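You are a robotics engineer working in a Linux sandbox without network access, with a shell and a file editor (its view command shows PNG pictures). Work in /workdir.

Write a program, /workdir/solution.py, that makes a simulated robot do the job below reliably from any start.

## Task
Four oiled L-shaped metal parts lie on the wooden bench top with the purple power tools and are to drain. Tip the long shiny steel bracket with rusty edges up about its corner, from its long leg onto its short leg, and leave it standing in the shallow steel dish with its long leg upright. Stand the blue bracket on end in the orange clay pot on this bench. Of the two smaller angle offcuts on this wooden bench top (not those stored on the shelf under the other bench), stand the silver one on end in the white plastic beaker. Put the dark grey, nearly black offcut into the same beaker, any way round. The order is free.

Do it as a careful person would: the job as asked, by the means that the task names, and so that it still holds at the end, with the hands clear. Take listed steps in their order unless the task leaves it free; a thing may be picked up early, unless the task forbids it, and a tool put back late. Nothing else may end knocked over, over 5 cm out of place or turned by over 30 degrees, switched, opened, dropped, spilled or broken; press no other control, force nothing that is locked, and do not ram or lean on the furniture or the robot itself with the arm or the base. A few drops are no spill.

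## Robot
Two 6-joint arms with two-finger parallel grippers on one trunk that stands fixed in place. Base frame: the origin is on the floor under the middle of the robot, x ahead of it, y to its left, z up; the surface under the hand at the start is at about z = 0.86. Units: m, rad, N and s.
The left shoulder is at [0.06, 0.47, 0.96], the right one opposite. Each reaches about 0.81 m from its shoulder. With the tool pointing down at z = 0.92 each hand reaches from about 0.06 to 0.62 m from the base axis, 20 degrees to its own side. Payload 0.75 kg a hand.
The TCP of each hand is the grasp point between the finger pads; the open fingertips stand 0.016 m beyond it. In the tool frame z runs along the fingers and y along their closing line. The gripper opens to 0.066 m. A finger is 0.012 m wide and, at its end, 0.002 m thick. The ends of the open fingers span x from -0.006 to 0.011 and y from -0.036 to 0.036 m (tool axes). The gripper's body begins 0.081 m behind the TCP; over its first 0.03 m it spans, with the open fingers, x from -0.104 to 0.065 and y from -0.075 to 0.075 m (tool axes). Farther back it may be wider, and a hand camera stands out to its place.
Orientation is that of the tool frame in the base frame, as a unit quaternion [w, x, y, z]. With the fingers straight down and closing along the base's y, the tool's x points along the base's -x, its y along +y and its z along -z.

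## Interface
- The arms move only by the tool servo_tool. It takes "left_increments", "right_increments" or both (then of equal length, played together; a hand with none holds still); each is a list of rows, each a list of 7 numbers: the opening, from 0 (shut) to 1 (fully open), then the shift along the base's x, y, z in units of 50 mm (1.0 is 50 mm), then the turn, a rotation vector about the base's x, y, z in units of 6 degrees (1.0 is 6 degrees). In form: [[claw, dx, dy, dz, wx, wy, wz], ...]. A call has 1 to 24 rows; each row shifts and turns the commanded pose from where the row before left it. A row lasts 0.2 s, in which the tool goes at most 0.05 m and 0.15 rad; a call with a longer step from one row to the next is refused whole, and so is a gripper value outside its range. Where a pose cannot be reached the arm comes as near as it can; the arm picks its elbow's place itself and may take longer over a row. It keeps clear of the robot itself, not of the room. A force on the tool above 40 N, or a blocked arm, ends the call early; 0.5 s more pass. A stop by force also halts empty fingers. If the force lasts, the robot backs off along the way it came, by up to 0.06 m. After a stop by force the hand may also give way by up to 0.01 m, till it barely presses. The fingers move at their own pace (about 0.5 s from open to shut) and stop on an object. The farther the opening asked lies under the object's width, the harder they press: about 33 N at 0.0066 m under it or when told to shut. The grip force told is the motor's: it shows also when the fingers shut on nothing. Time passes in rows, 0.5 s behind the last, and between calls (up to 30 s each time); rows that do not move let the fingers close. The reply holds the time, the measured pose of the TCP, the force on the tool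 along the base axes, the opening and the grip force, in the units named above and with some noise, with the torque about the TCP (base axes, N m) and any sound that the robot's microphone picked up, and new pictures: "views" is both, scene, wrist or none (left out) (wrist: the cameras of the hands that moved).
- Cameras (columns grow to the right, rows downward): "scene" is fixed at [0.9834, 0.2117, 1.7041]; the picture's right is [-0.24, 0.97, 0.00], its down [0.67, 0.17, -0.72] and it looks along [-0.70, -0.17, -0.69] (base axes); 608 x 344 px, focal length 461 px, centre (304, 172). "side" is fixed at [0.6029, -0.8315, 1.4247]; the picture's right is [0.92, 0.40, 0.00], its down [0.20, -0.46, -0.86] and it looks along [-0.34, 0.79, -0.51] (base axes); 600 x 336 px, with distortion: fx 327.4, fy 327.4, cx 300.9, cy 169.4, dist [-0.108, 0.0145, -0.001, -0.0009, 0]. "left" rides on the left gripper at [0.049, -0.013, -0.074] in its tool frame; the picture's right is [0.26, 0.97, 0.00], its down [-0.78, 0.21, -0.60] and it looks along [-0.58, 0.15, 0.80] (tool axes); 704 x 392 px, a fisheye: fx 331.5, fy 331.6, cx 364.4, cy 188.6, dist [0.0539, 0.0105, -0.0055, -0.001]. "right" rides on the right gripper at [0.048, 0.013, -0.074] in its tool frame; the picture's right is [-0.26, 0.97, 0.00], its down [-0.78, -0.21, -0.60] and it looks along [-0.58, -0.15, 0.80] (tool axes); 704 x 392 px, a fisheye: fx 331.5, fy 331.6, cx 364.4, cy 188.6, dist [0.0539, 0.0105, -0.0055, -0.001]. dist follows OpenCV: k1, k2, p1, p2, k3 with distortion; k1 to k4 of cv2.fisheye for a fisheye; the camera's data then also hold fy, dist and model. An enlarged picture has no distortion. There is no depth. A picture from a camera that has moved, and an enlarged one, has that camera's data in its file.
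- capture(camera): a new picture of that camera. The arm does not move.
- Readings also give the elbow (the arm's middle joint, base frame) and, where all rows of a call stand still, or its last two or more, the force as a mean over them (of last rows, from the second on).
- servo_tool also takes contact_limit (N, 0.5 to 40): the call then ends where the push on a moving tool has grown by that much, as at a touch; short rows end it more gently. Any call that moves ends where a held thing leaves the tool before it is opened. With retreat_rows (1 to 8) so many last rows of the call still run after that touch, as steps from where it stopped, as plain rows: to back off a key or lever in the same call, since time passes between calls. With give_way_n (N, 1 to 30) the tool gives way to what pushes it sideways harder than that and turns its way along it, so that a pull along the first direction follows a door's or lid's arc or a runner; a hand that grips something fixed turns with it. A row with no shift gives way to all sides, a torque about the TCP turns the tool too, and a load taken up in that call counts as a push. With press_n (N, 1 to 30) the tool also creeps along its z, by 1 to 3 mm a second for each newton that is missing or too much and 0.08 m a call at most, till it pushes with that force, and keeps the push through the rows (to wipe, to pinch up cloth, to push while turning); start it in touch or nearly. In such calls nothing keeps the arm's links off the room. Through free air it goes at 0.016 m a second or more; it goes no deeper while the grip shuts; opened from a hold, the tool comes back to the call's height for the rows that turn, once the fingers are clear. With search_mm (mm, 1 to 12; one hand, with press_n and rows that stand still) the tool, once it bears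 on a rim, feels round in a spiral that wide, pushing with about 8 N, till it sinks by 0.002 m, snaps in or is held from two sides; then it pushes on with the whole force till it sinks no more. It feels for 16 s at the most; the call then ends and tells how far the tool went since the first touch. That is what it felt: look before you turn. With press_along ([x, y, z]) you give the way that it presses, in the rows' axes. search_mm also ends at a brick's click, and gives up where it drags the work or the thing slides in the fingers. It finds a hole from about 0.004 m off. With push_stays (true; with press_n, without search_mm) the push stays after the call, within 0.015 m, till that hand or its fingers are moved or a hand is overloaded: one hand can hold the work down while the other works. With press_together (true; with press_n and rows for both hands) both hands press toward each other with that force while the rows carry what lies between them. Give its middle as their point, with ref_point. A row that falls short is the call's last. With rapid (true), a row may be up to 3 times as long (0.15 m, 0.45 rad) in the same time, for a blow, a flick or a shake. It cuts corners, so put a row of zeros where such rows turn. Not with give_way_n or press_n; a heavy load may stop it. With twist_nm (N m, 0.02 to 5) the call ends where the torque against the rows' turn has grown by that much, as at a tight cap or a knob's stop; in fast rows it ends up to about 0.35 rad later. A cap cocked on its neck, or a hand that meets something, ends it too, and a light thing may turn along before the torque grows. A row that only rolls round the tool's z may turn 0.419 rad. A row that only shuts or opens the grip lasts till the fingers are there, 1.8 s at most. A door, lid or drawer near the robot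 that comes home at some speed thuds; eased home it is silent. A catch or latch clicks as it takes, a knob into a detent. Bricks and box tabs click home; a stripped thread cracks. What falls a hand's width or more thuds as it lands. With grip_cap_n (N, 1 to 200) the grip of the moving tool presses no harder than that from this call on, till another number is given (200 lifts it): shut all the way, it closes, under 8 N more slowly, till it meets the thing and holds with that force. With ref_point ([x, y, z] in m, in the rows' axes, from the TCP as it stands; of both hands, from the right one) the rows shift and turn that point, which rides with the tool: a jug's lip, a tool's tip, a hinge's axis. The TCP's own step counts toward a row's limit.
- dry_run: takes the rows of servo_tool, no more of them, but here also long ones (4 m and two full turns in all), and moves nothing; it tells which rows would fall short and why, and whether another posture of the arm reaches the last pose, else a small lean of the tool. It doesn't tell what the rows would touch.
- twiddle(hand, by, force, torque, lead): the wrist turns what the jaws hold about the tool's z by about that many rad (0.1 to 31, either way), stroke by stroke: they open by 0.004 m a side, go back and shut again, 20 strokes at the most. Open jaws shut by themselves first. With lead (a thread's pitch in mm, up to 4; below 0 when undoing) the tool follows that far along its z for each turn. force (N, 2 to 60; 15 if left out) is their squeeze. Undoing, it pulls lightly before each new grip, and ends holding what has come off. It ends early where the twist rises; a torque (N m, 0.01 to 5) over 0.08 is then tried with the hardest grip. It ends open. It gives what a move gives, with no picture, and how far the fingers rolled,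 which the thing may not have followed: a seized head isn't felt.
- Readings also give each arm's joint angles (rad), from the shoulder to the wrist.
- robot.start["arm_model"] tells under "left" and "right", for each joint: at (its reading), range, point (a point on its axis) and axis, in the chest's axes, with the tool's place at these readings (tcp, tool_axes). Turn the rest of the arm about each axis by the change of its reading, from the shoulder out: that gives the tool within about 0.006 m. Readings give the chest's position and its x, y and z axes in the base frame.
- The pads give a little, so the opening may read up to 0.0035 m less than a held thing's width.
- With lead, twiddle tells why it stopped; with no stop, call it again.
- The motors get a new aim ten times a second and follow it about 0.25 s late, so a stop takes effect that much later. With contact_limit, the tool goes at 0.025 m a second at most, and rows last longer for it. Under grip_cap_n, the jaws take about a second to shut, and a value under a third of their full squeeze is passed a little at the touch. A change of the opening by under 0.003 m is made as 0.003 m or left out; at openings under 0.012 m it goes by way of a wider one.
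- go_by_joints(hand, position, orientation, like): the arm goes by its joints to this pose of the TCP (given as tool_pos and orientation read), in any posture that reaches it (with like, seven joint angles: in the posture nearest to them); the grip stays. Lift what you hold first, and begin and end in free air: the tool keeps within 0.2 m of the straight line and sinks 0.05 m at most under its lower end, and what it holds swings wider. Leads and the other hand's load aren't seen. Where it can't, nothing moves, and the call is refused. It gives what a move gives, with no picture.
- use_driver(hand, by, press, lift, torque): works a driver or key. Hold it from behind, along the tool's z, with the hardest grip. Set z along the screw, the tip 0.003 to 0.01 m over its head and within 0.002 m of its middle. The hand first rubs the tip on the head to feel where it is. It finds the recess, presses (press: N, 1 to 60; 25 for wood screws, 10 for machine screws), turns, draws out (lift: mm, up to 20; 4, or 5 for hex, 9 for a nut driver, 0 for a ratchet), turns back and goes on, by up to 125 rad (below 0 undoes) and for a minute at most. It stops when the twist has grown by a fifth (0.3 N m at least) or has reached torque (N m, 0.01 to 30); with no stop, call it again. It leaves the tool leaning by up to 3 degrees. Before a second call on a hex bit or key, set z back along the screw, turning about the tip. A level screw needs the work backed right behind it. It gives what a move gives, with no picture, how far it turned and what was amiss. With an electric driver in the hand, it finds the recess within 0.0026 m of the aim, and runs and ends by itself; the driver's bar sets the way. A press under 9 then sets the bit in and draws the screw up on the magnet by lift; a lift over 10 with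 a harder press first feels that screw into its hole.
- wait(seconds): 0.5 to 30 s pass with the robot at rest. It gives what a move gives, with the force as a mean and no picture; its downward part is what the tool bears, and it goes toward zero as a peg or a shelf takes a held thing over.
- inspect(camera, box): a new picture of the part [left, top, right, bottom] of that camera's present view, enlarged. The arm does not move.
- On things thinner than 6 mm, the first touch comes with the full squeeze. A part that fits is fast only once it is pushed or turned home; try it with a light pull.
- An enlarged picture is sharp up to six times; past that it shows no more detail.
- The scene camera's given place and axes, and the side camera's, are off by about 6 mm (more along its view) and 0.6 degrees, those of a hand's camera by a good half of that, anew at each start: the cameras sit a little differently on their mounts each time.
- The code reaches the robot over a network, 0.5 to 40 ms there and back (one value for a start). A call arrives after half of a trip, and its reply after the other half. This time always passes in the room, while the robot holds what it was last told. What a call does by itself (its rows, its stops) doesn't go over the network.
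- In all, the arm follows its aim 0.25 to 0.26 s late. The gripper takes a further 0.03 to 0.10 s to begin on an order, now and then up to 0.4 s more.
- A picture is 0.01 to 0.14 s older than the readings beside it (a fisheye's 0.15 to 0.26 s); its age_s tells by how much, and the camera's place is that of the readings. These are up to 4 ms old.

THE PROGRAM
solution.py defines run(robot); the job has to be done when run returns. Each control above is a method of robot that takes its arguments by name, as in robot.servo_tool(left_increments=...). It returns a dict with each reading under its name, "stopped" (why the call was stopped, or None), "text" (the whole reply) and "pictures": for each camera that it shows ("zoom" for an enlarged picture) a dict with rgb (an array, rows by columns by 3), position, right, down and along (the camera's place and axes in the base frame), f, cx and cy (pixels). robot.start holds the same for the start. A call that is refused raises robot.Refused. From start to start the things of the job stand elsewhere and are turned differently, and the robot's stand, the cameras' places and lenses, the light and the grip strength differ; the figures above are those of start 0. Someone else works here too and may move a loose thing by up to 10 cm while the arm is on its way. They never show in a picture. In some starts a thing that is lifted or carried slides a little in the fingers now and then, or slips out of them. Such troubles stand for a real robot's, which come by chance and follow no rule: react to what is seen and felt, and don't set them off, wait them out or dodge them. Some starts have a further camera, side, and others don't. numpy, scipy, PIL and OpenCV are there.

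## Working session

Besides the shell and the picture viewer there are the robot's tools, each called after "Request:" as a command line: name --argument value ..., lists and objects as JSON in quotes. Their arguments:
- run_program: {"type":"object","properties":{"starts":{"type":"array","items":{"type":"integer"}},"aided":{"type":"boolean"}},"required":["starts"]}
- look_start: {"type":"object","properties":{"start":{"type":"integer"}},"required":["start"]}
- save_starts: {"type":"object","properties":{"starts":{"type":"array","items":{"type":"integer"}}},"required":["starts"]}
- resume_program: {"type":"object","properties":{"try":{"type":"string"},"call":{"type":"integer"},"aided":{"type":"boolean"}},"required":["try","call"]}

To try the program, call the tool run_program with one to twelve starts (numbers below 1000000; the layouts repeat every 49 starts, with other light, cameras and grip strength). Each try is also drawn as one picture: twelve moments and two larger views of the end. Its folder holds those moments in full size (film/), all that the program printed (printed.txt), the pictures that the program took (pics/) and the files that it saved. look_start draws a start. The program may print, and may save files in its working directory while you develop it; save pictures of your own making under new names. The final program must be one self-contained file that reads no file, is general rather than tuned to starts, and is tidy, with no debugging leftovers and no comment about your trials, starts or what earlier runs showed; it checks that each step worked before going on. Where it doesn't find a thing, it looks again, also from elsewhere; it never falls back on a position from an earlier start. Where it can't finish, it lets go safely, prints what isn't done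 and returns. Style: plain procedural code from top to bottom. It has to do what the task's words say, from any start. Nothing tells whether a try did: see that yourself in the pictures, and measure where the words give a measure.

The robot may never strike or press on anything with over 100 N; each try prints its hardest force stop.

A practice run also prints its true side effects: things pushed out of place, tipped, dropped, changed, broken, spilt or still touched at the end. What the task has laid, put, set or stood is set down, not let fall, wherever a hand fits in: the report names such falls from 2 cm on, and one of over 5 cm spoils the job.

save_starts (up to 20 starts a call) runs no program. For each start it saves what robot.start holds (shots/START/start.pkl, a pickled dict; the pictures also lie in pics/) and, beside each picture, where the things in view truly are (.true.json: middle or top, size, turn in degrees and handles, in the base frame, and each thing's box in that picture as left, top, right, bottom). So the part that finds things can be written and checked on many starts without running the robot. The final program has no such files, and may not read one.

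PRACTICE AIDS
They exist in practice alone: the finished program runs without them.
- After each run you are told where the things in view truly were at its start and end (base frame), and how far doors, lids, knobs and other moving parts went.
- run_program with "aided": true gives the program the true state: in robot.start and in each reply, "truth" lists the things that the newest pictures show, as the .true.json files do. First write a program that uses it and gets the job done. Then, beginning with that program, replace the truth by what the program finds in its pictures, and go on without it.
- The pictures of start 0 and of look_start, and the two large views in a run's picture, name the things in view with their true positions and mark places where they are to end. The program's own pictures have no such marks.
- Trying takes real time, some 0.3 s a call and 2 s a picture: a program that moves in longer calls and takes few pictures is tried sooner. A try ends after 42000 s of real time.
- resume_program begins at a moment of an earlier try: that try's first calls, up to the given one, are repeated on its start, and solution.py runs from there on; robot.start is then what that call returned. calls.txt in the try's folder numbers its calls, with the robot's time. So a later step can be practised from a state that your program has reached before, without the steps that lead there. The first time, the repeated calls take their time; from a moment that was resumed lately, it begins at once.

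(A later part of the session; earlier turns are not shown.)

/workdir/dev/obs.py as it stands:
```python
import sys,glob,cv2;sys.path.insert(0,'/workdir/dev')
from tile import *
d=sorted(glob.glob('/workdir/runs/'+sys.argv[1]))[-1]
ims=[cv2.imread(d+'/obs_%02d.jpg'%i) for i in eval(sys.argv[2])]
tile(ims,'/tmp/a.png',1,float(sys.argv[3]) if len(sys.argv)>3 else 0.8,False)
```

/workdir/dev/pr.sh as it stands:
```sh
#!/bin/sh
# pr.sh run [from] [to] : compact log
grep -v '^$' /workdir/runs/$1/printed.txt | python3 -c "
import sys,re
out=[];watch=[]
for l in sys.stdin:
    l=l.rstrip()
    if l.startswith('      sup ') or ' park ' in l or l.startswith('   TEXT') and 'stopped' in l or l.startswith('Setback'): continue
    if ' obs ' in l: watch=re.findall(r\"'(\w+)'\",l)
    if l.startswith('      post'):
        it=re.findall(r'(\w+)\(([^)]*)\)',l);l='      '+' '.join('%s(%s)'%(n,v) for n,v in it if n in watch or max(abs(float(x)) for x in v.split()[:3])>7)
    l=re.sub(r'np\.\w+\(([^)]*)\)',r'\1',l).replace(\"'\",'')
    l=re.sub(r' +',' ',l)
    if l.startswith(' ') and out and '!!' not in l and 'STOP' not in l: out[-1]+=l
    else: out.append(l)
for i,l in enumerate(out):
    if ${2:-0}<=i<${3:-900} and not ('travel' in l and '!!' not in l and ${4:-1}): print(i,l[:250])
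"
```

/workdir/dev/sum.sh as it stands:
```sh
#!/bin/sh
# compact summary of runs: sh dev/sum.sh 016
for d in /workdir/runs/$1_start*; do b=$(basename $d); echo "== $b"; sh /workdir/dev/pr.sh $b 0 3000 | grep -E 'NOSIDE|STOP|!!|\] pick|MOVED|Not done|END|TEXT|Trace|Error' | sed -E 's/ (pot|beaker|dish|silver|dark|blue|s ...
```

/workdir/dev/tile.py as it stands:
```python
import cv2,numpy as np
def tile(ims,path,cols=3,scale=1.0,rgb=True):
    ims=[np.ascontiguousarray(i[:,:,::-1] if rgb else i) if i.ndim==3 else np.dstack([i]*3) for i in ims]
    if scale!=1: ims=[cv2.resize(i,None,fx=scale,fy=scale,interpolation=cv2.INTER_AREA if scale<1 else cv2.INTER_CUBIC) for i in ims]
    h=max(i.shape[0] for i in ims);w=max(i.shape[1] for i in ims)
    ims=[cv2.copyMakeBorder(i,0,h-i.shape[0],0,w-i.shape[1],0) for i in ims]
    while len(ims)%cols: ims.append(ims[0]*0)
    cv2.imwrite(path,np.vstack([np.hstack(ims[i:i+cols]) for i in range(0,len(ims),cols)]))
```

Request:
run_program --starts '[126,138,139,140,141,142,143,144,145,146,137]' --aided true

```text
start 126: the program ran to its end; ended at 459 s after 349 calls; force stops 0; side effects: none; picture: runs/019_start126/film.png
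truly, at the start (base frame, m): gate bracket middle [0.556, -0.022, 0.885], turned -28.0 degrees; steel parts dish middle [0.556, -0.346, 0.876], turned -177.0 degrees; powder coated bracket middle [0.587, 0.128, 0.882], turned 110.0 degrees; clay pot middle [0.581, 0.35, 0.906], turned -116.0 degrees; angle offcut middle [0.397, 0.015, 0.875], turned -120.0 degrees; plastic beaker middle [0.423, 0.364, 0.93], turned 83.0 degrees; angle offcut middle [0.41, 0.156, 0.875], turned 179.0 degrees
truly, at the end (base frame, m): gate bracket middle [0.557, -0.347, 0.944], turned -84.0 degrees; steel parts dish middle [0.556, -0.346, 0.876], turned -178.0 degrees; powder coated bracket middle [0.582, 0.349, 0.931], turned 135.0 degrees; clay pot middle [0.581, 0.35, 0.906], turned -116.0 degrees; angle offcut middle [0.438, 0.374, 0.944], turned 155.0 degrees; plastic beaker middle [0.423, 0.364, 0.93], turned 83.0 degrees; angle offcut middle [0.439, 0.351, 0.944], turned -25.0 degrees
truly, parts that move: driver drill chuck turns from 0 (shut) to 360 (open) degrees: 0 at the start, 0 to 0 on the way, 0 at the end; heat gun trigger slides from 0 (shut) to 7 (open) mm: -0 at the start, -0 to -0 on the way, -0 at the end; pack H release button slides from 0 (shut) to 3 (open) mm: -0 at the start, -0 to -0 on the way, -0 at the end; driver drill trigger slides from 0 (shut) to 7 (open) mm: -0 at the start, -0 to -0 on the way, -0 at the end; bits drawer slides from 0 (shut) to 350 (open) mm: 0 at the start, 0 to 0 on the way, 0 at the end; middle batten screw slides from 0 (shut) to 20 (open) mm: 0 at the start, 0 to 0 on the way, 0 at the end; right batten screw slides from 0 (shut) to 20 (open) mm: 20 at the start, 20 to 20 on the way, 20 at the end; driver drill direction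 slider slides from 0 (shut) to 6 (open) mm: 0 at the start, 0 to 0 on the way, 0 at the end

start 138: the program ran to its end; ended at 471 s after 337 calls; force stops 0; side effects: none; picture: runs/019_start138/film.png
truly, at the start (base frame, m): gate bracket middle [0.368, -0.197, 0.885], turned 164.0 degrees; steel parts dish middle [0.513, -0.376, 0.876], turned 175.0 degrees; powder coated bracket middle [0.516, 0.03, 0.882], turned 130.0 degrees; clay pot middle [0.544, 0.284, 0.906], turned -56.0 degrees; angle offcut middle [0.341, -0.061, 0.875], turned -112.0 degrees; plastic beaker middle [0.382, 0.257, 0.93], turned -91.0 degrees; angle offcut middle [0.429, 0.032, 0.875], turned -87.0 degrees; driver drill chuck middle [0.615, -0.085, 1.036], turned to 0.0 degrees (shut 0.0, open 360.0)
truly, at the end (base frame, m): gate bracket middle [0.514, -0.375, 0.944], turned 101.0 degrees; steel parts dish middle [0.513, -0.376, 0.876], turned 175.0 degrees; powder coated bracket middle [0.549, 0.277, 0.928], turned 124.0 degrees; clay pot middle [0.544, 0.284, 0.906], turned -57.0 degrees; angle offcut middle [0.399, 0.269, 0.944], turned 115.0 degrees; plastic beaker middle [0.382, 0.257, 0.93], turned -91.0 degrees; angle offcut middle [0.383, 0.232, 0.944], turned 115.0 degrees; glue gun trigger middle [0.68, -0.65, 0.992], slid to -0.0 (shut 0.0, open 0.007)
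truly, parts that move: driver drill chuck turns from 0 (shut) to 360 (open) degrees: 0 at the start, 0 to 0 on the way, 0 at the end; left batten screw slides from 0 (shut) to 20 (open) mm: 0 at the start, 0 to 0 on the way, 0 at the end; middle batten screw slides from 0 (shut) to 20 (open) mm: 0 at the start, 0 to 0 on the way, 0 at the end; right batten screw slides from 0 (shut) to 20 (open) mm: 20 at the start, 20 to 20 on the way, 20 at the end; driver drill trigger slides from 0 (shut) to 7 (open) mm: -0 at the start, -0 to -0 on the way, -0 at the end; driver drill direction slider slides from 0 (shut) to 6 (open) mm: 0 at the start, 0 to 0 on the way, 0 at the end; bits drawer slides from 0 (shut) to 350 (open) mm: 0 at the start, 0 to 0 on the way, 0 at the end; pack H release button slides from 0 (shut) to 3 (open) mm: -0 at the start, -0 to -0 on the way, -0 at the end

start 139: the program ran to its end; ended at 570 s after 436 calls; force stops 0; side effects: none; picture: runs/019_start139/film.png
truly, at the start (base frame, m): gate bracket middle [0.552, -0.092, 0.885], turned -162.0 degrees; steel parts dish middle [0.636, -0.371, 0.876], turned -29.0 degrees; powder coated bracket middle [0.619, 0.053, 0.882], turned 99.0 degrees; clay pot middle [0.64, 0.203, 0.906], turned -140.0 degrees; angle offcut middle [0.446, 0.153, 0.875], turned 99.0 degrees; plastic beaker middle [0.495, 0.354, 0.93], turned -89.0 degrees; angle offcut middle [0.535, 0.05, 0.875], turned -90.0 degrees
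truly, at the end (base frame, m): gate bracket middle [0.633, -0.371, 0.944], turned 138.0 degrees; steel parts dish middle [0.636, -0.371, 0.876], turned -29.0 degrees; powder coated bracket middle [0.647, 0.2, 0.929], turned 156.0 degrees; clay pot middle [0.639, 0.203, 0.906], turned -140.0 degrees; angle offcut middle [0.509, 0.367, 0.944], turned -150.0 degrees; plastic beaker middle [0.495, 0.354, 0.93], turned -89.0 degrees; angle offcut middle [0.481, 0.334, 0.944], turned 30.0 degrees
truly, parts that move: driver drill chuck turns from 0 (shut) to 360 (open) degrees: 0 at the start, 0 to 0 on the way, 0 at the end; heat gun trigger slides from 0 (shut) to 7 (open) mm: -0 at the start, -0 to -0 on the way, -0 at the end; pack H release button slides from 0 (shut) to 3 (open) mm: -0 at the start, -0 to -0 on the way, -0 at the end; driver drill trigger slides from 0 (shut) to 7 (open) mm: -0 at the start, -0 to -0 on the way, -0 at the end; bits drawer slides from 0 (shut) to 350 (open) mm: 0 at the start, 0 to 0 on the way, 0 at the end; right batten screw slides from 0 (shut) to 20 (open) mm: 20 at the start, 20 to 20 on the way, 20 at the end; left batten screw slides from 0 (shut) to 20 (open) mm: 0 at the start, 0 to 0 on the way, 0 at the end; middle batten screw slides from 0 (shut) to 20 (open) mm: 0 at the start, 0 to 0 on the way, 0 at the end

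start 140: the program ran to its end; ended at 452 s after 371 calls; force stops 0; side effects: none; picture: runs/019_start140/film.png
truly, at the start (base frame, m): gate bracket middle [0.457, -0.215, 0.885], turned 56.0 degrees; steel parts dish middle [0.51, -0.393, 0.876], turned -84.0 degrees; powder coated bracket middle [0.583, 0.062, 0.882], turned 59.0 degrees; clay pot middle [0.56, 0.329, 0.906], turned -171.0 degrees; angle offcut middle [0.381, 0.088, 0.875], turned -110.0 degrees; plastic beaker middle [0.41, 0.313, 0.93], turned 100.0 degrees; angle offcut middle [0.542, 0.191, 0.875], turned 10.0 degrees; driver drill chuck middle [0.665, -0.035, 1.036], turned to 0.0 degrees (shut 0.0, open 360.0)
truly, at the end (base frame, m): gate bracket middle [0.512, -0.393, 0.944], turned 29.0 degrees; steel parts dish middle [0.51, -0.393, 0.876], turned -84.0 degrees; powder coated bracket middle [0.561, 0.327, 0.94], turned 126.0 degrees; clay pot middle [0.56, 0.329, 0.906], turned -173.0 degrees; angle offcut middle [0.429, 0.323, 0.944], turned 137.0 degrees; plastic beaker middle [0.41, 0.313, 0.93], turned 100.0 degrees; angle offcut middle [0.41, 0.291, 0.944], turned 137.0 degrees
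truly, parts that move: driver drill chuck turns from 0 (shut) to 360 (open) degrees: 0 at the start, 0 to 0 on the way, 0 at the end; bits drawer slides from 0 (shut) to 350 (open) mm: 0 at the start, 0 to 0 on the way, 0 at the end; driver drill trigger slides from 0 (shut) to 7 (open) mm: -0 at the start, -0 to -0 on the way, -0 at the end; right batten screw slides from 0 (shut) to 20 (open) mm: 20 at the start, 20 to 20 on the way, 20 at the end; pack H release button slides from 0 (shut) to 3 (open) mm: -0 at the start, -0 to -0 on the way, -0 at the end; pack G release button slides from 0 (shut) to 3 (open) mm: -0 at the start, -0 to -0 on the way, -0 at the end; heat gun trigger slides from 0 (shut) to 7 (open) mm: -0 at the start, -0 to -0 on the way, -0 at the end; driver drill direction slider slides from 0 (shut) to 6 (open) mm: 0 at the start, 0 to 0 on the way, 0 at the end

start 141: the program ran to its end; ended at 350 s after 267 calls; force stops 0; side effects: none; picture: runs/019_start141/film.png
truly, at the start (base frame, m): gate bracket middle [0.415, -0.121, 0.885], turned -33.0 degrees; steel parts dish middle [0.475, -0.327, 0.876], turned 164.0 degrees; powder coated bracket middle [0.575, 0.126, 0.882], turned 87.0 degrees; clay pot middle [0.586, 0.342, 0.906], turned 13.0 degrees; angle offcut middle [0.374, 0.119, 0.875], turned -99.0 degrees; plastic beaker middle [0.404, 0.375, 0.93], turned 102.0 degrees; angle offcut middle [0.454, 0.072, 0.875], turned 72.0 degrees
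truly, at the end (base frame, m): gate bracket middle [0.477, -0.326, 0.944], turned -86.0 degrees; steel parts dish middle [0.475, -0.327, 0.876], turned 164.0 degrees; powder coated bracket middle [0.588, 0.34, 0.937], turned 139.0 degrees; clay pot middle [0.585, 0.342, 0.906], turned 14.0 degrees; angle offcut middle [0.387, 0.36, 0.944], turned -166.0 degrees; plastic beaker middle [0.404, 0.375, 0.93], turned 102.0 degrees; angle offcut middle [0.419, 0.388, 0.944], turned 14.0 degrees
truly, parts that move: driver drill chuck turns from 0 (shut) to 360 (open) degrees: 0 at the start, 0 to 0 on the way, 0 at the end; heat gun trigger slides from 0 (shut) to 7 (open) mm: -0 at the start, -0 to -0 on the way, -0 at the end; pack H release button slides from 0 (shut) to 3 (open) mm: -0 at the start, -0 to -0 on the way, -0 at the end; driver drill trigger slides from 0 (shut) to 7 (open) mm: -0 at the start, -0 to -0 on the way, -0 at the end; driver drill direction slider slides from 0 (shut) to 6 (open) mm: 0 at the start, 0 to 0 on the way, 0 at the end; pack G release button slides from 0 (shut) to 3 (open) mm: -0 at the start, -0 to -0 on the way, -0 at the end; right batten screw slides from 0 (shut) to 20 (open) mm: 20 at the start, 20 to 20 on the way, 20 at the end; left batten screw slides from 0 (shut) to 20 (open) mm: 0 at the start, 0 to 0 on the way, 0 at the end

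start 142: the program ran to its end; ended at 534 s after 382 calls; force stops 0; side effects: none; picture: runs/019_start142/film.png
truly, at the start (base frame, m): gate bracket middle [0.419, -0.231, 0.885], turned 145.0 degrees; steel parts dish middle [0.537, -0.382, 0.876], turned -10.0 degrees; powder coated bracket middle [0.526, 0.045, 0.882], turned -103.0 degrees; clay pot middle [0.54, 0.242, 0.906], turned 83.0 degrees; angle offcut middle [0.379, 0.024, 0.875], turned -98.0 degrees; plastic beaker middle [0.403, 0.211, 0.93], turned 172.0 degrees; angle offcut middle [0.435, 0.05, 0.875], turned -90.0 degrees; driver drill chuck middle [0.615, -0.085, 1.036], turned to 0.0 degrees (shut 0.0, open 360.0); heat gun middle [0.655, -0.291, 0.99], turned -10.0 degrees; left batten screw middle [0.615, 0.14, 0.904], slid to 0.0 (shut 0.0, open 0.02)
truly, at the end (base frame, m): gate bracket middle [0.538, -0.383, 0.944], turned 133.0 degrees; steel parts dish middle [0.537, -0.382, 0.876], turned -10.0 degrees; powder coated bracket middle [0.608, 0.253, 0.941], turned -167.0 degrees; clay pot middle [0.606, 0.252, 0.906], turned 83.0 degrees; angle offcut middle [0.425, 0.203, 0.944], turned -120.0 degrees; plastic beaker middle [0.403, 0.211, 0.93], turned 172.0 degrees; angle offcut middle [0.38, 0.209, 0.944], turned 60.0 degrees; glue gun trigger middle [0.68, -0.65, 0.992], slid to -0.0 (shut 0.0, open 0.007); sponge middle [0.615, 0.48, 0.878]
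truly, parts that move: driver drill chuck turns from 0 (shut) to 360 (open) degrees: 0 at the start, 0 to 0 on the way, 0 at the end; left batten screw slides from 0 (shut) to 20 (open) mm: 0 at the start, 0 to 0 on the way, 0 at the end; middle batten screw slides from 0 (shut) to 20 (open) mm: 0 at the start, 0 to 0 on the way, 0 at the end; driver drill direction slider slides from 0 (shut) to 6 (open) mm: 0 at the start, 0 to 0 on the way, 0 at the end; bits drawer slides from 0 (shut) to 350 (open) mm: 0 at the start, 0 to 0 on the way, 0 at the end; driver drill trigger slides from 0 (shut) to 7 (open) mm: -0 at the start, -0 to -0 on the way, -0 at the end; pack H release button slides from 0 (shut) to 3 (open) mm: -0 at the start, -0 to -0 on the way, -0 at the end; pack G release button slides from 0 (shut) to 3 (open) mm: -0 at the start, -0 to -0 on the way, -0 at the end

start 143: the program ran to its end; ended at 532 s after 437 calls; force stops 0; side effects: none; picture: runs/019_start143/film.png
truly, at the start (base frame, m): gate bracket middle [0.488, -0.128, 0.885], turned 35.0 degrees; steel parts dish middle [0.503, -0.346, 0.876], turned -31.0 degrees; powder coated bracket middle [0.56, 0.17, 0.882], turned -68.0 degrees; clay pot middle [0.593, 0.311, 0.906], turned 102.0 degrees; angle offcut middle [0.399, 0.132, 0.875], turned -89.0 degrees; plastic beaker middle [0.429, 0.283, 0.93], turned -90.0 degrees; angle offcut middle [0.485, 0.1, 0.875], turned -90.0 degrees; driver drill chuck middle [0.665, -0.035, 1.036], turned to 0.0 degrees (shut 0.0, open 360.0)
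truly, at the end (base frame, m): gate bracket middle [0.505, -0.347, 0.944], turned 54.0 degrees; steel parts dish middle [0.503, -0.346, 0.876], turned -31.0 degrees; powder coated bracket middle [0.594, 0.31, 0.941], turned 110.0 degrees; clay pot middle [0.593, 0.311, 0.906], turned 102.0 degrees; angle offcut middle [0.433, 0.257, 0.944], turned -140.0 degrees; plastic beaker middle [0.429, 0.283, 0.93], turned -90.0 degrees; angle offcut middle [0.446, 0.29, 0.944], turned -140.0 degrees
truly, parts that move: driver drill chuck turns from 0 (shut) to 360 (open) degrees: 0 at the start, 0 to 0 on the way, 0 at the end; heat gun trigger slides from 0 (shut) to 7 (open) mm: -0 at the start, -0 to -0 on the way, -0 at the end; pack H release button slides from 0 (shut) to 3 (open) mm: -0 at the start, -0 to -0 on the way, -0 at the end; right batten screw slides from 0 (shut) to 20 (open) mm: 20 at the start, 20 to 20 on the way, 20 at the end; pack G release button slides from 0 (shut) to 3 (open) mm: -0 at the start, -0 to -0 on the way, -0 at the end; driver drill trigger slides from 0 (shut) to 7 (open) mm: -0 at the start, -0 to -0 on the way, -0 at the end; driver drill direction slider slides from 0 (shut) to 6 (open) mm: 0 at the start, 0 to 0 on the way, 0 at the end; left batten screw slides from 0 (shut) to 20 (open) mm: 0 at the start, 0 to 0 on the way, 0 at the end

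start 144: the program ran to its end; ended at 335 s after 291 calls; force stops 0; side effects: none; picture: runs/019_start144/film.png
truly, at the start (base frame, m): gate bracket middle [0.486, -0.193, 0.885], turned -172.0 degrees; steel parts dish middle [0.45, -0.323, 0.876], turned 132.0 degrees; powder coated bracket middle [0.514, 0.082, 0.882], turned -126.0 degrees; clay pot middle [0.541, 0.247, 0.906], turned 87.0 degrees; angle offcut middle [0.355, 0.058, 0.875], turned -89.0 degrees; plastic beaker middle [0.399, 0.324, 0.93], turned 15.0 degrees; angle offcut middle [0.428, -0.037, 0.875], turned -87.0 degrees; sponge middle [0.615, 0.48, 0.878]; heat gun trigger middle [0.65, -0.29, 0.992], slid to -0.0 (shut 0.0, open 0.007); heat gun middle [0.655, -0.291, 0.99], turned -10.0 degrees
truly, at the end (base frame, m): gate bracket middle [0.449, -0.325, 0.944], turned 173.0 degrees; steel parts dish middle [0.45, -0.323, 0.876], turned 132.0 degrees; powder coated bracket middle [0.543, 0.247, 0.933], turned -153.0 degrees; clay pot middle [0.541, 0.247, 0.906], turned 87.0 degrees; angle offcut middle [0.417, 0.337, 0.944], turned 117.0 degrees; plastic beaker middle [0.399, 0.324, 0.93], turned 15.0 degrees; angle offcut middle [0.4, 0.302, 0.944], turned 117.0 degrees
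truly, parts that move: heat gun trigger slides from 0 (shut) to 7 (open) mm: -0 at the start, -0 to -0 on the way, -0 at the end; driver drill chuck turns from 0 (shut) to 360 (open) degrees: 0 at the start, 0 to 0 on the way, 0 at the end; driver drill trigger slides from 0 (shut) to 7 (open) mm: -0 at the start, -0 to -0 on the way, -0 at the end; driver drill direction slider slides from 0 (shut) to 6 (open) mm: 0 at the start, 0 to 0 on the way, 0 at the end; bits drawer slides from 0 (shut) to 350 (open) mm: 0 at the start, 0 to 0 on the way, 0 at the end; right batten screw slides from 0 (shut) to 20 (open) mm: 20 at the start, 20 to 20 on the way, 20 at the end; pack H release button slides from 0 (shut) to 3 (open) mm: -0 at the start, -0 to -0 on the way, -0 at the end; middle batten screw slides from 0 (shut) to 20 (open) mm: 0 at the start, 0 to 0 on the way, 0 at the end

start 145: the program ran to its end; ended at 386 s after 278 calls; force stops 0; side effects: none; picture: runs/019_start145/film.png
truly, at the start (base frame, m): gate bracket middle [0.501, -0.127, 0.885], turned 1.0 degrees; steel parts dish middle [0.56, -0.328, 0.876], turned -107.0 degrees; powder coated bracket middle [0.557, 0.127, 0.882], turned -110.0 degrees; clay pot middle [0.593, 0.369, 0.906], turned -95.0 degrees; angle offcut middle [0.399, -0.004, 0.875], turned -86.0 degrees; plastic beaker middle [0.41, 0.334, 0.93], turned -52.0 degrees; angle offcut middle [0.473, 0.159, 0.875], turned 102.0 degrees
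truly, at the end (base frame, m): gate bracket middle [0.559, -0.327, 0.944], turned -47.0 degrees; steel parts dish middle [0.56, -0.328, 0.876], turned -107.0 degrees; powder coated bracket middle [0.595, 0.368, 0.941], turned 168.0 degrees; clay pot middle [0.594, 0.369, 0.906], turned -95.0 degrees; angle offcut middle [0.429, 0.345, 0.944], turned -178.0 degrees; plastic beaker middle [0.41, 0.334, 0.93], turned -52.0 degrees; angle offcut middle [0.427, 0.316, 0.944], turned -178.0 degrees
truly, parts that move: driver drill chuck turns from 0 (shut) to 360 (open) degrees: 0 at the start, 0 to 0 on the way, 0 at the end; pack H release button slides from 0 (shut) to 3 (open) mm: -0 at the start, -0 to -0 on the way, -0 at the end; driver drill trigger slides from 0 (shut) to 7 (open) mm: -0 at the start, -0 to -0 on the way, -0 at the end; right batten screw slides from 0 (shut) to 20 (open) mm: 20 at the start, 20 to 20 on the way, 20 at the end; pack G release button slides from 0 (shut) to 3 (open) mm: -0 at the start, -0 to -0 on the way, -0 at the end; heat gun trigger slides from 0 (shut) to 7 (open) mm: -0 at the start, -0 to -0 on the way, -0 at the end; driver drill direction slider slides from 0 (shut) to 6 (open) mm: 0 at the start, 0 to 0 on the way, 0 at the end; left batten screw slides from 0 (shut) to 20 (open) mm: 0 at the start, 0 to 0 on the way, 0 at the end

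start 146: the program ran to its end; ended at 585 s after 422 calls; force stops 0; side effects: none; picture: runs/019_start146/film.png
truly, at the start (base frame, m): gate bracket middle [0.313, -0.179, 0.885], turned 168.0 degrees; steel parts dish middle [0.328, -0.364, 0.876], turned 73.0 degrees; powder coated bracket middle [0.472, 0.03, 0.882], turned -153.0 degrees; clay pot middle [0.492, 0.271, 0.906], turned 43.0 degrees; angle offcut middle [0.315, -0.024, 0.875], turned -105.0 degrees; plastic beaker middle [0.332, 0.21, 0.93], turned 169.0 degrees; angle offcut middle [0.385, 0.0, 0.875], turned -90.0 degrees; driver drill chuck middle [0.565, -0.136, 1.036], turned to 0.0 degrees (shut 0.0, open 360.0); sponge middle [0.565, 0.43, 0.878]; spare trimmer guard middle [0.558, 0.62, 0.873], turned -90.0 degrees; middle batten screw middle [0.565, 0.02, 0.904], slid to 0.0 (shut 0.0, open 0.02); heat gun trigger middle [0.6, -0.34, 0.992], slid to -0.0 (shut 0.0, open 0.007); driver drill trigger middle [0.66, -0.17, 0.994], slid to -0.0 (shut 0.0, open 0.007)
truly, at the end (base frame, m): gate bracket middle [0.329, -0.364, 0.944], turned 143.0 degrees; steel parts dish middle [0.328, -0.364, 0.876], turned 73.0 degrees; powder coated bracket middle [0.506, 0.087, 0.911], turned 180.0 degrees; clay pot middle [0.492, 0.271, 0.906], turned 43.0 degrees; angle offcut middle [0.334, 0.185, 0.944], turned -128.0 degrees; plastic beaker middle [0.332, 0.21, 0.93], turned 169.0 degrees; angle offcut middle [0.35, 0.223, 0.944], turned -128.0 degrees; spare trimmer guard middle [0.558, 0.62, 0.873], turned -90.0 degrees; heat gun trigger middle [0.6, -0.34, 0.992], slid to -0.0 (shut 0.0, open 0.007); sponge middle [0.565, 0.43, 0.878]; glue gun trigger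 middle [0.63, -0.7, 0.992], slid to -0.0 (shut 0.0, open 0.007); heat gun middle [0.605, -0.341, 0.99], turned -10.0 degrees; glue gun switch middle [0.67, -0.702, 1.077], turned to -25.0 degrees (shut -25.0, open 25.0); glue gun middle [0.66, -0.698, 0.987], turned 5.0 degrees
truly, parts that move: driver drill chuck turns from 0 (shut) to 360 (open) degrees: 0 at the start, 0 to 0 on the way, 0 at the end; middle batten screw slides from 0 (shut) to 20 (open) mm: 0 at the start, 0 to 0 on the way, 0 at the end; heat gun trigger slides from 0 (shut) to 7 (open) mm: -0 at the start, -0 to -0 on the way, -0 at the end; driver drill trigger slides from 0 (shut) to 7 (open) mm: -0 at the start, -0 to -0 on the way, -0 at the end; left batten screw slides from 0 (shut) to 20 (open) mm: 0 at the start, 0 to 0 on the way, 0 at the end; bits drawer slides from 0 (shut) to 350 (open) mm: 0 at the start, 0 to 0 on the way, 0 at the end; right batten screw slides from 0 (shut) to 20 (open) mm: 20 at the start, 20 to 20 on the way, 20 at the end; pack H release button slides from 0 (shut) to 3 (open) mm: -0 at the start, -0 to -0 on the way, -0 at the end

start 137: the program ran to its end; ended at 476 s after 393 calls; force stops 0; side effects: none; picture: runs/019_start137/film.png
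truly, at the start (base frame, m): gate bracket middle [0.529, -0.149, 0.885], turned -68.0 degrees; steel parts dish middle [0.512, -0.383, 0.876], turned 125.0 degrees; powder coated bracket middle [0.569, 0.13, 0.882], turned -46.0 degrees; clay pot middle [0.593, 0.335, 0.906], turned -118.0 degrees; angle offcut middle [0.374, 0.115, 0.875], turned 76.0 degrees; plastic beaker middle [0.434, 0.336, 0.93], turned 155.0 degrees; angle offcut middle [0.479, 0.061, 0.875], turned 87.0 degrees
truly, at the end (base frame, m): gate bracket middle [0.511, -0.382, 0.944], turned -87.0 degrees; steel parts dish middle [0.512, -0.383, 0.876], turned 125.0 degrees; powder coated bracket middle [0.59, 0.336, 0.935], turned -6.0 degrees; clay pot middle [0.593, 0.335, 0.906], turned -119.0 degrees; angle offcut middle [0.418, 0.319, 0.944], turned -141.0 degrees; plastic beaker middle [0.434, 0.336, 0.93], turned 155.0 degrees; angle offcut middle [0.449, 0.351, 0.944], turned 39.0 degrees
truly, parts that move: driver drill chuck turns from 0 (shut) to 360 (open) degrees: 0 at the start, 0 to 0 on the way, 0 at the end; heat gun trigger slides from 0 (shut) to 7 (open) mm: -0 at the start, -0 to -0 on the way, -0 at the end; driver drill trigger slides from 0 (shut) to 7 (open) mm: -0 at the start, -0 to -0 on the way, -0 at the end; bits drawer slides from 0 (shut) to 350 (open) mm: 0 at the start, 0 to 0 on the way, 0 at the end; middle batten screw slides from 0 (shut) to 20 (open) mm: 0 at the start, 0 to 0 on the way, 0 at the end; driver drill direction slider slides from 0 (shut) to 6 (open) mm: 0 at the start, 0 to 0 on the way, 0 at the end; right batten screw slides from 0 (shut) to 20 (open) mm: 20 at the start, 20 to 20 on the way, 20 at the end; pack H release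 button slides from 0 (shut) to 3 (open) mm: -0 at the start, -0 to -0 on the way, -0 at the end
```

```bash
cd /workdir; sh dev/sum.sh 019
```

```text
== 019_start126
12:stand silver l c2.3; 
14 [24 t54] obs 4 [silver] MOVED [silver] 0.80/0.92
15  !! pick: the silver offcut isnt where it was
18:stand dark l c2.3; 37:shift blue l c2.4; 52:tip blue l c1.5; 76:stand silver l c3.8; 95:shift steel l c5.8; 111:tip steel r c1.6; 
150 END calls 349 t 459.4 real 767
== 019_start137
12:stand dark l c2.3; 
14 [23 t43] obs 4 [dark] MOVED [blue] 0.87/0.88
18 [35 t56] obs 6 [dark] MOVED [dark] 0.30/0.67
31:shift silver l c4.2; 46:stand silver l c2.5; 65:shift blue l c3.4; 81:tip blue l c1.6; 105:shift steel r c4.9; 122:tip steel r c0.8; 
160 END calls 393 t 476.1 real 798
== 019_start138
0 NOSIDE
13:stand silver l c2.4; 32:shift steel r c2.1; 49:tip steel r c0.6; 73:shift dark l c3.8; 89:stand dark l c2.5; 108:shift blue r c3.1; 124:tip blue l c2.1; 
164 END calls 337 t 471.3 real 774
== 019_start139
0 NOSIDE
13:tip steel r c4.1; 38:shift silver l c3.6; 54:stand silver l c2.2; 73:shift blue l c3.6; 88:tip blue l c2.3; 
96  STOPPED call 200 stopped in row 7 (left hand): the held thing left the tool; 
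97  !! tip_up: stopped in row 7 (left hand): the held thing left the tool; 
103:shift blue l c2.9; 118:tip blue l c2.3; 
132 [277 t381] obs 43 [blue, pot] MOVED [blue] 0.64/0.98 0.59/0.90 corner [711 198 140] grip [90 -1 7] up 31
133  !! stand_in_cup: no way into the clay pot
136  !! stand_in_cup: no way into the clay pot
146:tip blue l c2.1; 169:shift dark l c4.3; 184:stand dark l c2.7; 
193 [401 t514] obs 63 [dark, beaker, silver] MOVED [dark] 0.26/0.75 0.60/1.00 0.16/0.92 up 3 up 0
218 END calls 436 t 570.1 real 915
== 019_start140
12:tip steel r c2.1; 
22  STOPPED call 43 stopped in row 5 (right hand): the held thing left the tool; 
23  !! tip_up: stopped in row 5 (right hand): the held thing left the tool; 
29:tip steel r c1.7; 53:stand dark l c2.4; 73:shift silver l c3.7; 88:stand silver l c2.5; 
94  STOPPED call 206 stopped in row 6 (left hand): the held thing left the tool; 
100:stand silver l c3.8; 119:shift blue l c3.2; 134:tip blue l c1.8; 
173 END calls 371 t 452.2 real 763
== 019_start141
0 NOSIDE
13:tip steel r c1.6; 39:stand dark l c2.3; 
46  STOPPED call 84 stopped in row 7 (left hand): the held thing left the tool; 
52:stand dark l c2.2; 71:stand silver l c3.9; 90:shift blue l c1.9; 105:tip blue l c1.4; 
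144 END calls 267 t 350.1 real 565
== 019_start142
0 NOSIDE
13:tip steel r c1.0; 
29 [52 t92] obs 11 [steel, dish] MOVED [steel] 0.24/0.74 0.24/1.00 corner [ 495 -347 69] grip [152 -1 -12] up 60
31 [55 t99] obs 12 [steel, dish] MOVED [steel] 0.54/0.88 0.24/0.96 corner [ 642 -475 105] grip [137 0 2] up 47
43:shift blue l c3.8; 59:tip blue l c1.8; 
61 [122 t189] obs 21 [blue] MOVED [pot] 0.68/0.98 corner [439 353 0]
67  STOPPED call 137 stopped in row 8 (left hand): the held thing left the tool; 
68  !! tip_up: stopped in row 8 (left hand): the held thing left the tool; 
74:tip blue l c3.9; 100:shift silver r c3.8; 116:stand silver l c2.3; 
123  STOPPED call 249 stopped in row 7 (left hand): the held thing left the tool; 
130:stand silver l c3.8; 150:shift dark l c4.3; 165:stand dark l c2.7; 
199 END calls 382 t 534.5 real 840
== 019_start143
12:shift blue l c3.1; 27:tip blue l c1.5; 51:shift steel r c3.2; 68:tip steel r c1.5; 92:shift dark l c4.0; 108:stand dark l c2.4; 127:shift silver l c4.2; 
131 [335 t398] obs 44 [silver] MOVED [silver] 1.08/0.85
132  !! pick: the silver offcut isnt where it was
135:shift silver l c4.2; 150:stand silver l c2.5; 
184 END calls 437 t 532.1 real 879
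== 019_start144
12:tip steel r c1.9; 37:stand silver l c2.4; 57:stand dark l c2.4; 76:shift blue l c1.8; 91:tip blue l c1.3; 
130 END calls 291 t 334.9 real 552
== 019_start145
0 NOSIDE
13:stand silver l c2.3; 32:tip steel r c3.4; 
47 [85 t129] obs 16 [steel, dish] MOVED [steel] 1.29/0.61 0.52/0.91 corner [ 547 -301 39] grip [146 0 13] up 1
57:shift blue l c3.5; 73:tip blue l c1.8; 97:shift dark l c4.0; 112:stand dark l c2.6; 
146 END calls 278 t 386.3 real 620
== 019_start146
12:shift steel r c1.8; 29:tip steel r c0.6; 53:shift blue l c2.8; 
63  STOPPED call 140 stopped in row 6 (left hand): the held thing left the tool; 
64  !! travel: stopped in row 6 (left hand): the held thing left the tool; 
65  !! lay_down: stopped in row 6 (left hand): the held thing left the tool; 
95:shift dark r c3.6; 111:stand dark l c2.6; 131:shift silver r c3.7; 147:stand silver l c2.7; 
197 Not done: the blue bracket standing in the clay pot
200 END calls 422 t 584.8 real 940
```

```bash
cd /workdir; export OMP_NUM_THREADS=1 OPENBLAS_NUM_THREADS=1; sh dev/pr.sh 019_start146 53 94 0 | sed -E 's/ (pot|beaker|dish|silver|dark|steel)\([^)]*\)//g' | cut -c1-170; python dev/obs.py 019_start146 '[21,22,23]' 0.6
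```

```text
53 [123 t148] pick shift blue left c2.8
54 [123 t148] travel right off [-1.6 -0. 2.4] lag [-0.7 -0.7 1. ] w 0.0659 F [10.7, -2.6, 10.2] calls-> 124
55 [124 t159] travel left off [ 0.7 2.8 -2.7] lag [ 0.6 2.8 -2.6] w 0.0320 F [0.6, 0.0, 5.6] calls-> 126
56 [129 t166] obs 18 [blue] cpu 0.6 0.90/0.93 blue(-4 -6 1 y0) corner [423 5 0]
57 [130 t167] settle left off [ 1. -0.6 1.1] lag [ 1.1 -0.4 1.2] w 0.0320 F [2.5, -1.8, 6.2] calls-> 130
58 [133 t167] obs 19 [blue] cpu 0.6 0.89/0.90 blue(-4 -6 1 y0) corner [423 5 0]
59 [134 t170] settle left off [ 0. -0. 0.2] lag [0.2 0.5 0.4] w 0.0320 F [4.2, -4.7, 5.6] calls-> 134
60 [139 t174] obs 20 [blue] cpu 0.7 0.67/0.97 blue(-4 -6 1 y-0 t0/1) corner [421 5 39] grip [ 3 -4 18]
61 [139 t174] lay_down shift blue left c2.8
62 [139 t174] travel left
63  STOPPED call 140 stopped in row 6 (left hand): the held thing left the tool; the commanded pose is now the measured one
64  !! travel: stopped in row 6 (left hand): the held thing left the tool; the commanded pose is now the measured one
65  !! lay_down: stopped in row 6 (left hand): the held thing left the tool; the commanded pose is now the measured one
66 [140 t176] get_clear
67 [142 t179] seek blue
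68 [142 t179] travel left off [-0.8 -1. 0.3] lag [-0.5 -0.5 0.3] w 0.0169 F [1.5, -2.2, -6.1] calls-> 143
69 [147 t183] obs 21 [] cpu 0.6 
70 [147 t183] travel left off [-0.3 -1.6 -0.1] lag [-0.7 -1.4 -0.3] w 0.0659 F [12.0, -4.7, 10.1] calls-> 148
71 [151 t188] obs 22 [] cpu 0.6 
72 [151 t188] survey
73 [151 t188] travel left off [ 0.7 -0.4 -0.5] lag [ 0.6 -0.9 -0.6] w 0.0659 F [2.4, 0.1, -9.2] calls-> 152
74 [152 t195] travel right off [ 3.9 -1.1 -1. ] lag [ 3.9 -1.2 -1.1] w 0.0659 F [-1.7, -8.6, -3.9] calls-> 153
75 [156 t200] obs 23 [] cpu 0.8 
76 [156 t200] travel right off [ 1.6 1.8 -1.9] lag [ 1.3 0.8 -1.8] w 0.0659 F [-14.8, -6.0, -9.9] calls-> 157
77 [160 t204] obs 24 [] cpu 0.6 
78 [160 t204] travel right off [-1.6 0.4 1.3] lag [-1.6 -0.1 1.2] w 0.0659 F [10.1, -2.2, 12.8] calls-> 161
79 [161 t209] travel left off [ 0.6 0.7 -3.1] lag [ 0.5 0.6 -3.2] w 0.0659 F [3.0, -2.4, 7.8] calls-> 162
80 [165 t214] obs 25 [] cpu 0.7 
81 [165 t214] travel left off [0.2 0.9 1.7] lag [0.3 0.6 1.1] w 0.0659 F [13.9, -8.6, 7.5] calls-> 166
82 [169 t218] obs 26 [] cpu 0.5 
83 [169 t218] survey
84 [169 t218] travel left off [ 0.1 1.2 -0.2] lag [0.8 0.3 0.1] w 0.0659 F [10.8, 3.3, 11.6] calls-> 170
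85 [170 t229] travel right off [ 0.6 -0.7 0.4] lag [ 0.7 -0.7 0.4] w 0.0659 F [0.5, -1.9, 8.1] calls-> 171
86 [174 t232] obs 27 [] cpu 0.7 
87 [174 t232] travel right off [1.1 0.3 0.1] lag [1.6 0.1 0.1] w 0.0659 F [-14.1, -7.5, -10.5] calls-> 175
88 [178 t236] obs 28 [] cpu 0.6 
89 [178 t236] travel right off [-1.4 0.8 -0.5] lag [-1.3 0.2 -0.4] w 0.0659 F [10.5, -2.3, 11.0] calls-> 179
90 [179 t240] travel left off [ 0.7 -1.6 1.1] lag [ 0.7 -1.7 1.1] w 0.0659 F [0.6, -1.4, 7.5] calls-> 180
91 [183 t245] obs 29 [] cpu 0.6 
92 [183 t245] travel left off [ 0.3 -0.2 -0.5] lag [ 0.4 -0.1 -0.7] w 0.0659 F [-14.2, 7.2, -9.3] calls-> 185
93 [188 t252] obs 30 [] cpu 0.5 
```

View /tmp/a.png

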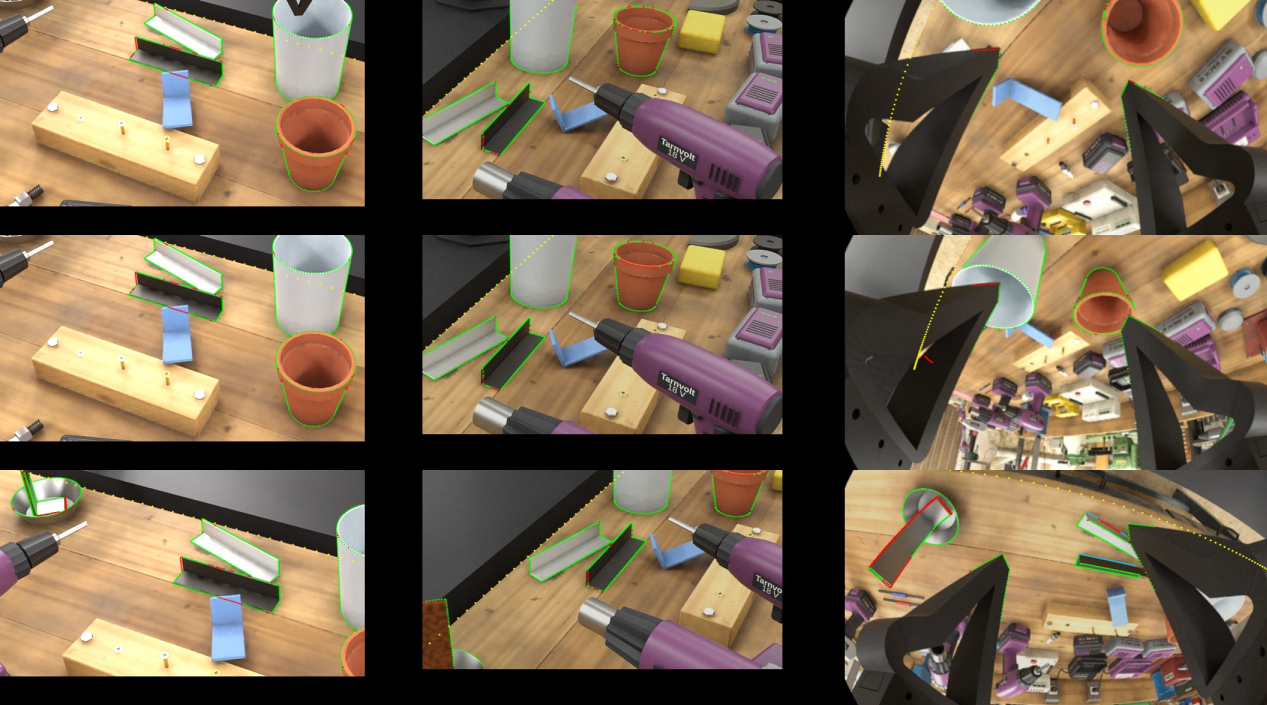

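```bash
cd /workdir; cat src/3_sight.py | sed -n 285,507p
```

```text
        steps = np.vstack([np.zeros(len(directions)), steps]) @ directions
        score = -0.25 * ((best + steps) ** 2).sum(1)
        for line, flow in zip(lines, flows):
            moved = line.pixels[::2, None] + np.swapaxes(flow @ steps.T, 1, 2)
            gap = np.clip(0.4 * scale * np.sqrt((flow ** 2).sum(-1).mean()), 2, 8)
            soft, out = cv2.GaussianBlur(line.colour, (0, 0), gap * 0.7), gap * line.normals[::2, None]
            score += line.weight[::2] @ (sample(soft, moved - out) - sample(soft, moved + out))
        best = best + steps[score.argmax()]
        w.x = mean + root @ best


def refine(w, views, names, mean, radii=(6, 4, 3, 2, 2)):
    """Pull the outlines onto the edges in the pictures. Gives the new covariance."""
    floor = np.diag([0.0004 ** 2] * 3 + [(0.3 * DEG) ** 2] * 3)
    cov = w.cov
    for radius in radii:
        edges = [(line, *nearest_edges(line, radius)) for line in outlines(w, views, names)]
        start = w.x
        for _ in range(3):
            information, pull = np.zeros_like(w.cov), np.zeros_like(w.x)
            for line, offset, quality in edges:
                slope = np.einsum("ni,nij->nj", line.normals, line.flow)
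                miss = offset - slope @ (line.motion @ (w.x - start))
                weight = line.weight * quality * (quality > 0.1) / (1 + (miss / (0.4 * radius)) ** 2) ** 2
                normal = (slope.T * weight) @ slope
                soften = line.motion.T @ inv(np.eye(6) + normal @ floor)
                information += soften @ normal @ line.motion
                pull += soften @ ((slope.T * weight) @ offset + normal @ line.motion @ (start - mean))
            cov = np.linalg.solve(np.eye(len(mean)) + w.cov @ information, w.cov)
            w.x = mean + cov @ pull
    return (cov + cov.T) / 2


def resting_poses(name):
    """The rotations in which a thing can rest on the bench, the usual one first."""
    if name not in PARTS:
        return [np.eye(3)]
    roof = turn(1, np.pi - np.arctan2(PARTS[name][1], PARTS[name][0]))
    others = [turn(0, np.pi / 2), turn(0, -np.pi / 2), turn(1, -np.pi / 2)]
    return [np.eye(3), roof] + (others if name in BRACKETS else others[:1])


def template(name, rotation):
    """A thing's pose at rest about the origin, points of its colour, and points around it."""
    if name == "bench":
        inside, ring = [], []
        for frame, half, _ in blocks(BARRELS):
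            along = np.linspace(0.008 - half[0], half[0] - 0.008, 8)
            inside.append(apply(frame, grid(along, [-0.015, 0.015], [0.0])))
            ring += [apply(frame, grid(along, [-0.042, 0.042], [0.0])),
                     apply(frame, grid([-half[0] - 0.025, half[0] + 0.025], [-0.015, 0, 0.015], [0.0]))]
        return np.eye(4), np.vstack(inside), np.vstack(ring)
    if name in CUPS:
        (r0, _), (r1, height) = CUPS[name].profile[0], CUPS[name].profile[-1]
        circle = turn(2, np.arange(16) * np.pi / 8)[..., 0]
        rim = height * UP
        inside = [0.8 * r0 * circle + 0.01 * UP, (r1 - 0.006) * circle + rim, 0.5 * r1 * circle + rim]
        return np.eye(4), np.vstack(inside), np.vstack([(r1 + 0.01) * circle + rim, (r1 + 0.005) * circle])
    points = block_points(part_blocks(name), 0.01) @ rotation.T
    frame = pose(rotation, -np.append((points.min(0) + points.max(0))[:2] / 2, points[:, 2].min()))
    solids = part_blocks(name, frame)
    inside = block_points([(f, np.maximum(half - 0.005, 0), 0) for f, half, _ in solids], 0.012)
    ring = grid(np.arange(-0.11, 0.111, 0.01), np.arange(-0.11, 0.111, 0.01), [0.0])
    shadow = np.min([block_distance(solids, ring + z * UP) for z in np.arange(0, 0.05, 0.004)], 0)
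    return frame, inside, ring[np.abs(shadow - 0.012) < 0.0055]


def on_bench(w, points, margin):
    local = apply(inv(where(w, "bench")), points)[..., :2]
    return ((local > np.add(FREE_TOP[0], margin)) & (local < np.subtract(FREE_TOP[1], margin))).all(-1)


def has_room(w, name, frame):
    """Whether a thing could be there: on the top, and not inside another."""
    if name == "bench":
        return True
    points = apply(frame, PART_POINTS[name] if name in PARTS else template(name, None)[1])
    others = obstacles(w, None, [name] + [part for part in PARTS if GOAL[part] == name])
    gaps = np.min([distance(others, np.stack([points, points * (1, 1, 0) + (BENCH_Z + 0.002) * UP], 1))]
                  + [norm(points[:, :2] - cup[:2, 3], axis=1) - 0.035 for _, cup in others.cups], 0)
    return on_bench(w, points.mean(0), 0.0) and (gaps < 0.004).mean() < 0.12


def end_for_end(name, frame):
    return twist(np.append(np.zeros(3), np.pi * UP), apply(frame, middle_of(name))) @ frame


def colour_map(w, views, name, points):
    """How well the views that reach each point of a grid show a thing's colour there."""
    others = without({other: where(w, other) for other in w.things}, name)
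    total, weights, rough = 0.1, 0.3, points[1::3, 1::3]
    for view in views:
        camera = camera_at(w, view)
        pixels = project(view.picture, apply(inv(camera), points))
        clear = ~hidden(w, view, camera[:3, 3], others, rough.reshape(-1, 3))
        weight = cv2.resize(np.float32(clear.reshape(rough.shape[:2])), pixels.shape[1::-1])
        weight *= in_picture(view.picture, pixels)
        total = total + weight * sample(view.colours[COLOUR[name]], pixels)
        weights = weights + weight
    return total / weights


def likely_poses(w, views, name, rotations):
    """Slide a thing's template over the top and give the poses at which its colour fits best."""
    cell, pad, low, high = 0.004, 80, (0.12, -0.76), (0.86, 0.76)
    if name != "bench":
        low, high = np.add(FREE_TOP, where(w, "bench")[:2, 3]) + [[-0.06], [0.06]]
    xs, ys = np.arange(low[0], high[0], cell), np.arange(low[1], high[1], cell)
    cells = grid(xs, ys, [BENCH_Z]).reshape(len(xs), len(ys), 3)
    layers, peaks, within = {}, [], name == "bench" or on_bench(w, cells, 0.0)

    def mean_at(points):
        steps = np.round(points / (cell, cell, 0.01)).astype(int) + (pad, pad, 0)
        for level in set(steps[:, 2]) - set(layers):
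            layer = colour_map(w, views, name, cells + 0.01 * level * UP)
            layers[level] = np.pad(layer, pad, mode="edge")
        return sum(layers[k][i:i + len(xs), j:j + len(ys)] for i, j, k in steps) / len(steps)

    for rotation in rotations:
        frame, inside, ring = template(name, rotation)
        for spin in turn(2, np.arange(0, 360, 7.5 if name in PARTS else 360) * DEG):
            score = np.float32(mean_at(inside @ spin.T) - 0.7 * mean_at(ring @ spin.T))
            tops = (score == cv2.dilate(score, np.ones((9, 9)))) & (score > 0.1) & within
            scores, places = score[tops], cells[tops]
            peaks += [(scores[k], pose(spin, places[k]) @ frame) for k in np.argsort(-scores)[:4]]
    chosen, corners, needed = [], np.vstack([middle_of(name), 0.05 * np.eye(3)]), 0.0
    for score, frame in sorted(peaks, key=lambda peak: -peak[0]):
        if len(chosen) >= (10 if name in PARTS else 4) or score < needed:
            break
        gaps = norm(apply(np.reshape(chosen, (-1, 4, 4)), corners) - apply(frame, corners), axis=2)
        crowded = (gaps[:, 0] < 0.06).sum() >= 6
        if not crowded and gaps.max(1).min(initial=1) > 0.03 and has_room(w, name, frame):
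            chosen += [frame] + [end_for_end(name, frame)] * (name in PARTS)
            needed = max(needed, 0.45 * score)
    return chosen


def remembered(w):
    return w.x.copy(), w.cov.copy(), dict(w.things)


def can_rest(w, name, frame):
    """Whether a part's lowest point is at a height at which its cup or the top can bear it."""
    return -0.005 < height_of(name, frame) < CUPS[GOAL[name]].seat + 0.008


def try_poses(w, views, name, frames, spread, needed, hand=None, possible=None):
    """Fit a thing from each of these poses (in the tool's frame, if a hand holds it). Gives the
    best possible fit that shows the needed share of its outline and beats the present pose."""
    def evidence():
        seen, share = support(w, views, name)
        return seen * (share - 0.35), share

    kept, winner = (w.x, w.cov, w.things), None
    best = max(1.1 * evidence()[0] + 0.02 if name in w.things else 0, 0.01 if hand else 0.04)
    for frame in frames:
        w.x, w.cov, w.things = kept[0].copy(), kept[1].copy(), dict(kept[2])
        set_thing(w, name, frame, spread, hand)
        mean = w.x.copy()
        align(w, views, [name], mean)
        refine(w, views, [name], mean, (4, 3, 2))
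        (score, share), frame = evidence(), where(w, name)
        if score > best and share > needed and (hand or possible(w, name, frame)):
            best, winner = score, inv(where(w, hand)) @ frame if hand else frame
    w.x, w.cov, w.things = kept
    return winner


def search(w, views, name, rotations, needed=0.45):
    """Look all over the top for a thing that rests in one of these rotations."""
    frames = likely_poses(w, views, name, rotations)
    spread = SQUARE if name == "bench" else LYING
    return try_poses(w, views, name, frames, spread, needed, possible=has_room)


def search_cup(w, views, name, frame, needed):
    """Look for a part that stood so in its cup and may have tipped."""
    return try_poses(w, views, name, leaning_poses(name, frame), LOOSE, needed, possible=can_rest)


def swivelled_poses(frame):
    """The poses to which a held part may have turned between the fingers."""
    return twist(np.outer(np.arange(-84, 85, 14) * DEG, (0, 0, 0, 0, 1, 0)), FINGERTIP) @ frame


def leaning_poses(name, frame):
    """The poses to which a part that stood so in its cup may have tipped."""
    corners = apply(frame, block_points(part_blocks(name), 1))
    foot = corners[corners[:, 2] < corners[:, 2].min() + 0.02]
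    heading = np.arctan2(frame[1, 2], frame[0, 2])
    count, angles = (4, (25, 60, 80)) if name == "steel" else (6, (12, 24))
    return [frame] + [twist(np.append(np.zeros(3), angle * DEG * np.cross(UP, ahead)),
                            foot[(foot @ ahead - foot[:, 2]).argmax()]) @ frame
                      for ahead in turn(2, heading + np.arange(count) * 2 * np.pi / count)[..., 0]
                      for angle in angles]


def update(w, views, names):
    """Fit the named things and the cameras to new pictures, and keep the result. The offcuts
    have the colours of the beaker's inside, so there they are fitted by their edges alone."""
    mean = w.x.copy()
    align(w, views, [name for name in names if name not in contents(w, "beaker")], mean)
    w.cov = refine(w, views, names, mean)
    for name, thing in w.things.items():
        frame = twist(w.x[SLOT[name]], thing.about) @ thing.frame
        w.things[name] = Record(frame=frame, hand=thing.hand,
                                about=thing.about if thing.hand else apply(frame, middle_of(name)))
        w.x[SLOT[name]] = 0


def fit_fingers(w, view):
    """Learn how a hand's camera sits on its mount from where it sees the open fingers."""
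    hand = view.camera
    for _ in range(3):
        if w.arms[hand].sighted or w.reply[hand + "_width"] < 0.06:
            return
        kept = remembered(w)
        update(w, [view], [hand])
        w.arms[hand].sighted = support(w, [view], hand)[1] > 0.65
        if not w.arms[hand].sighted:
            w.x, w.cov, w.things = kept
```

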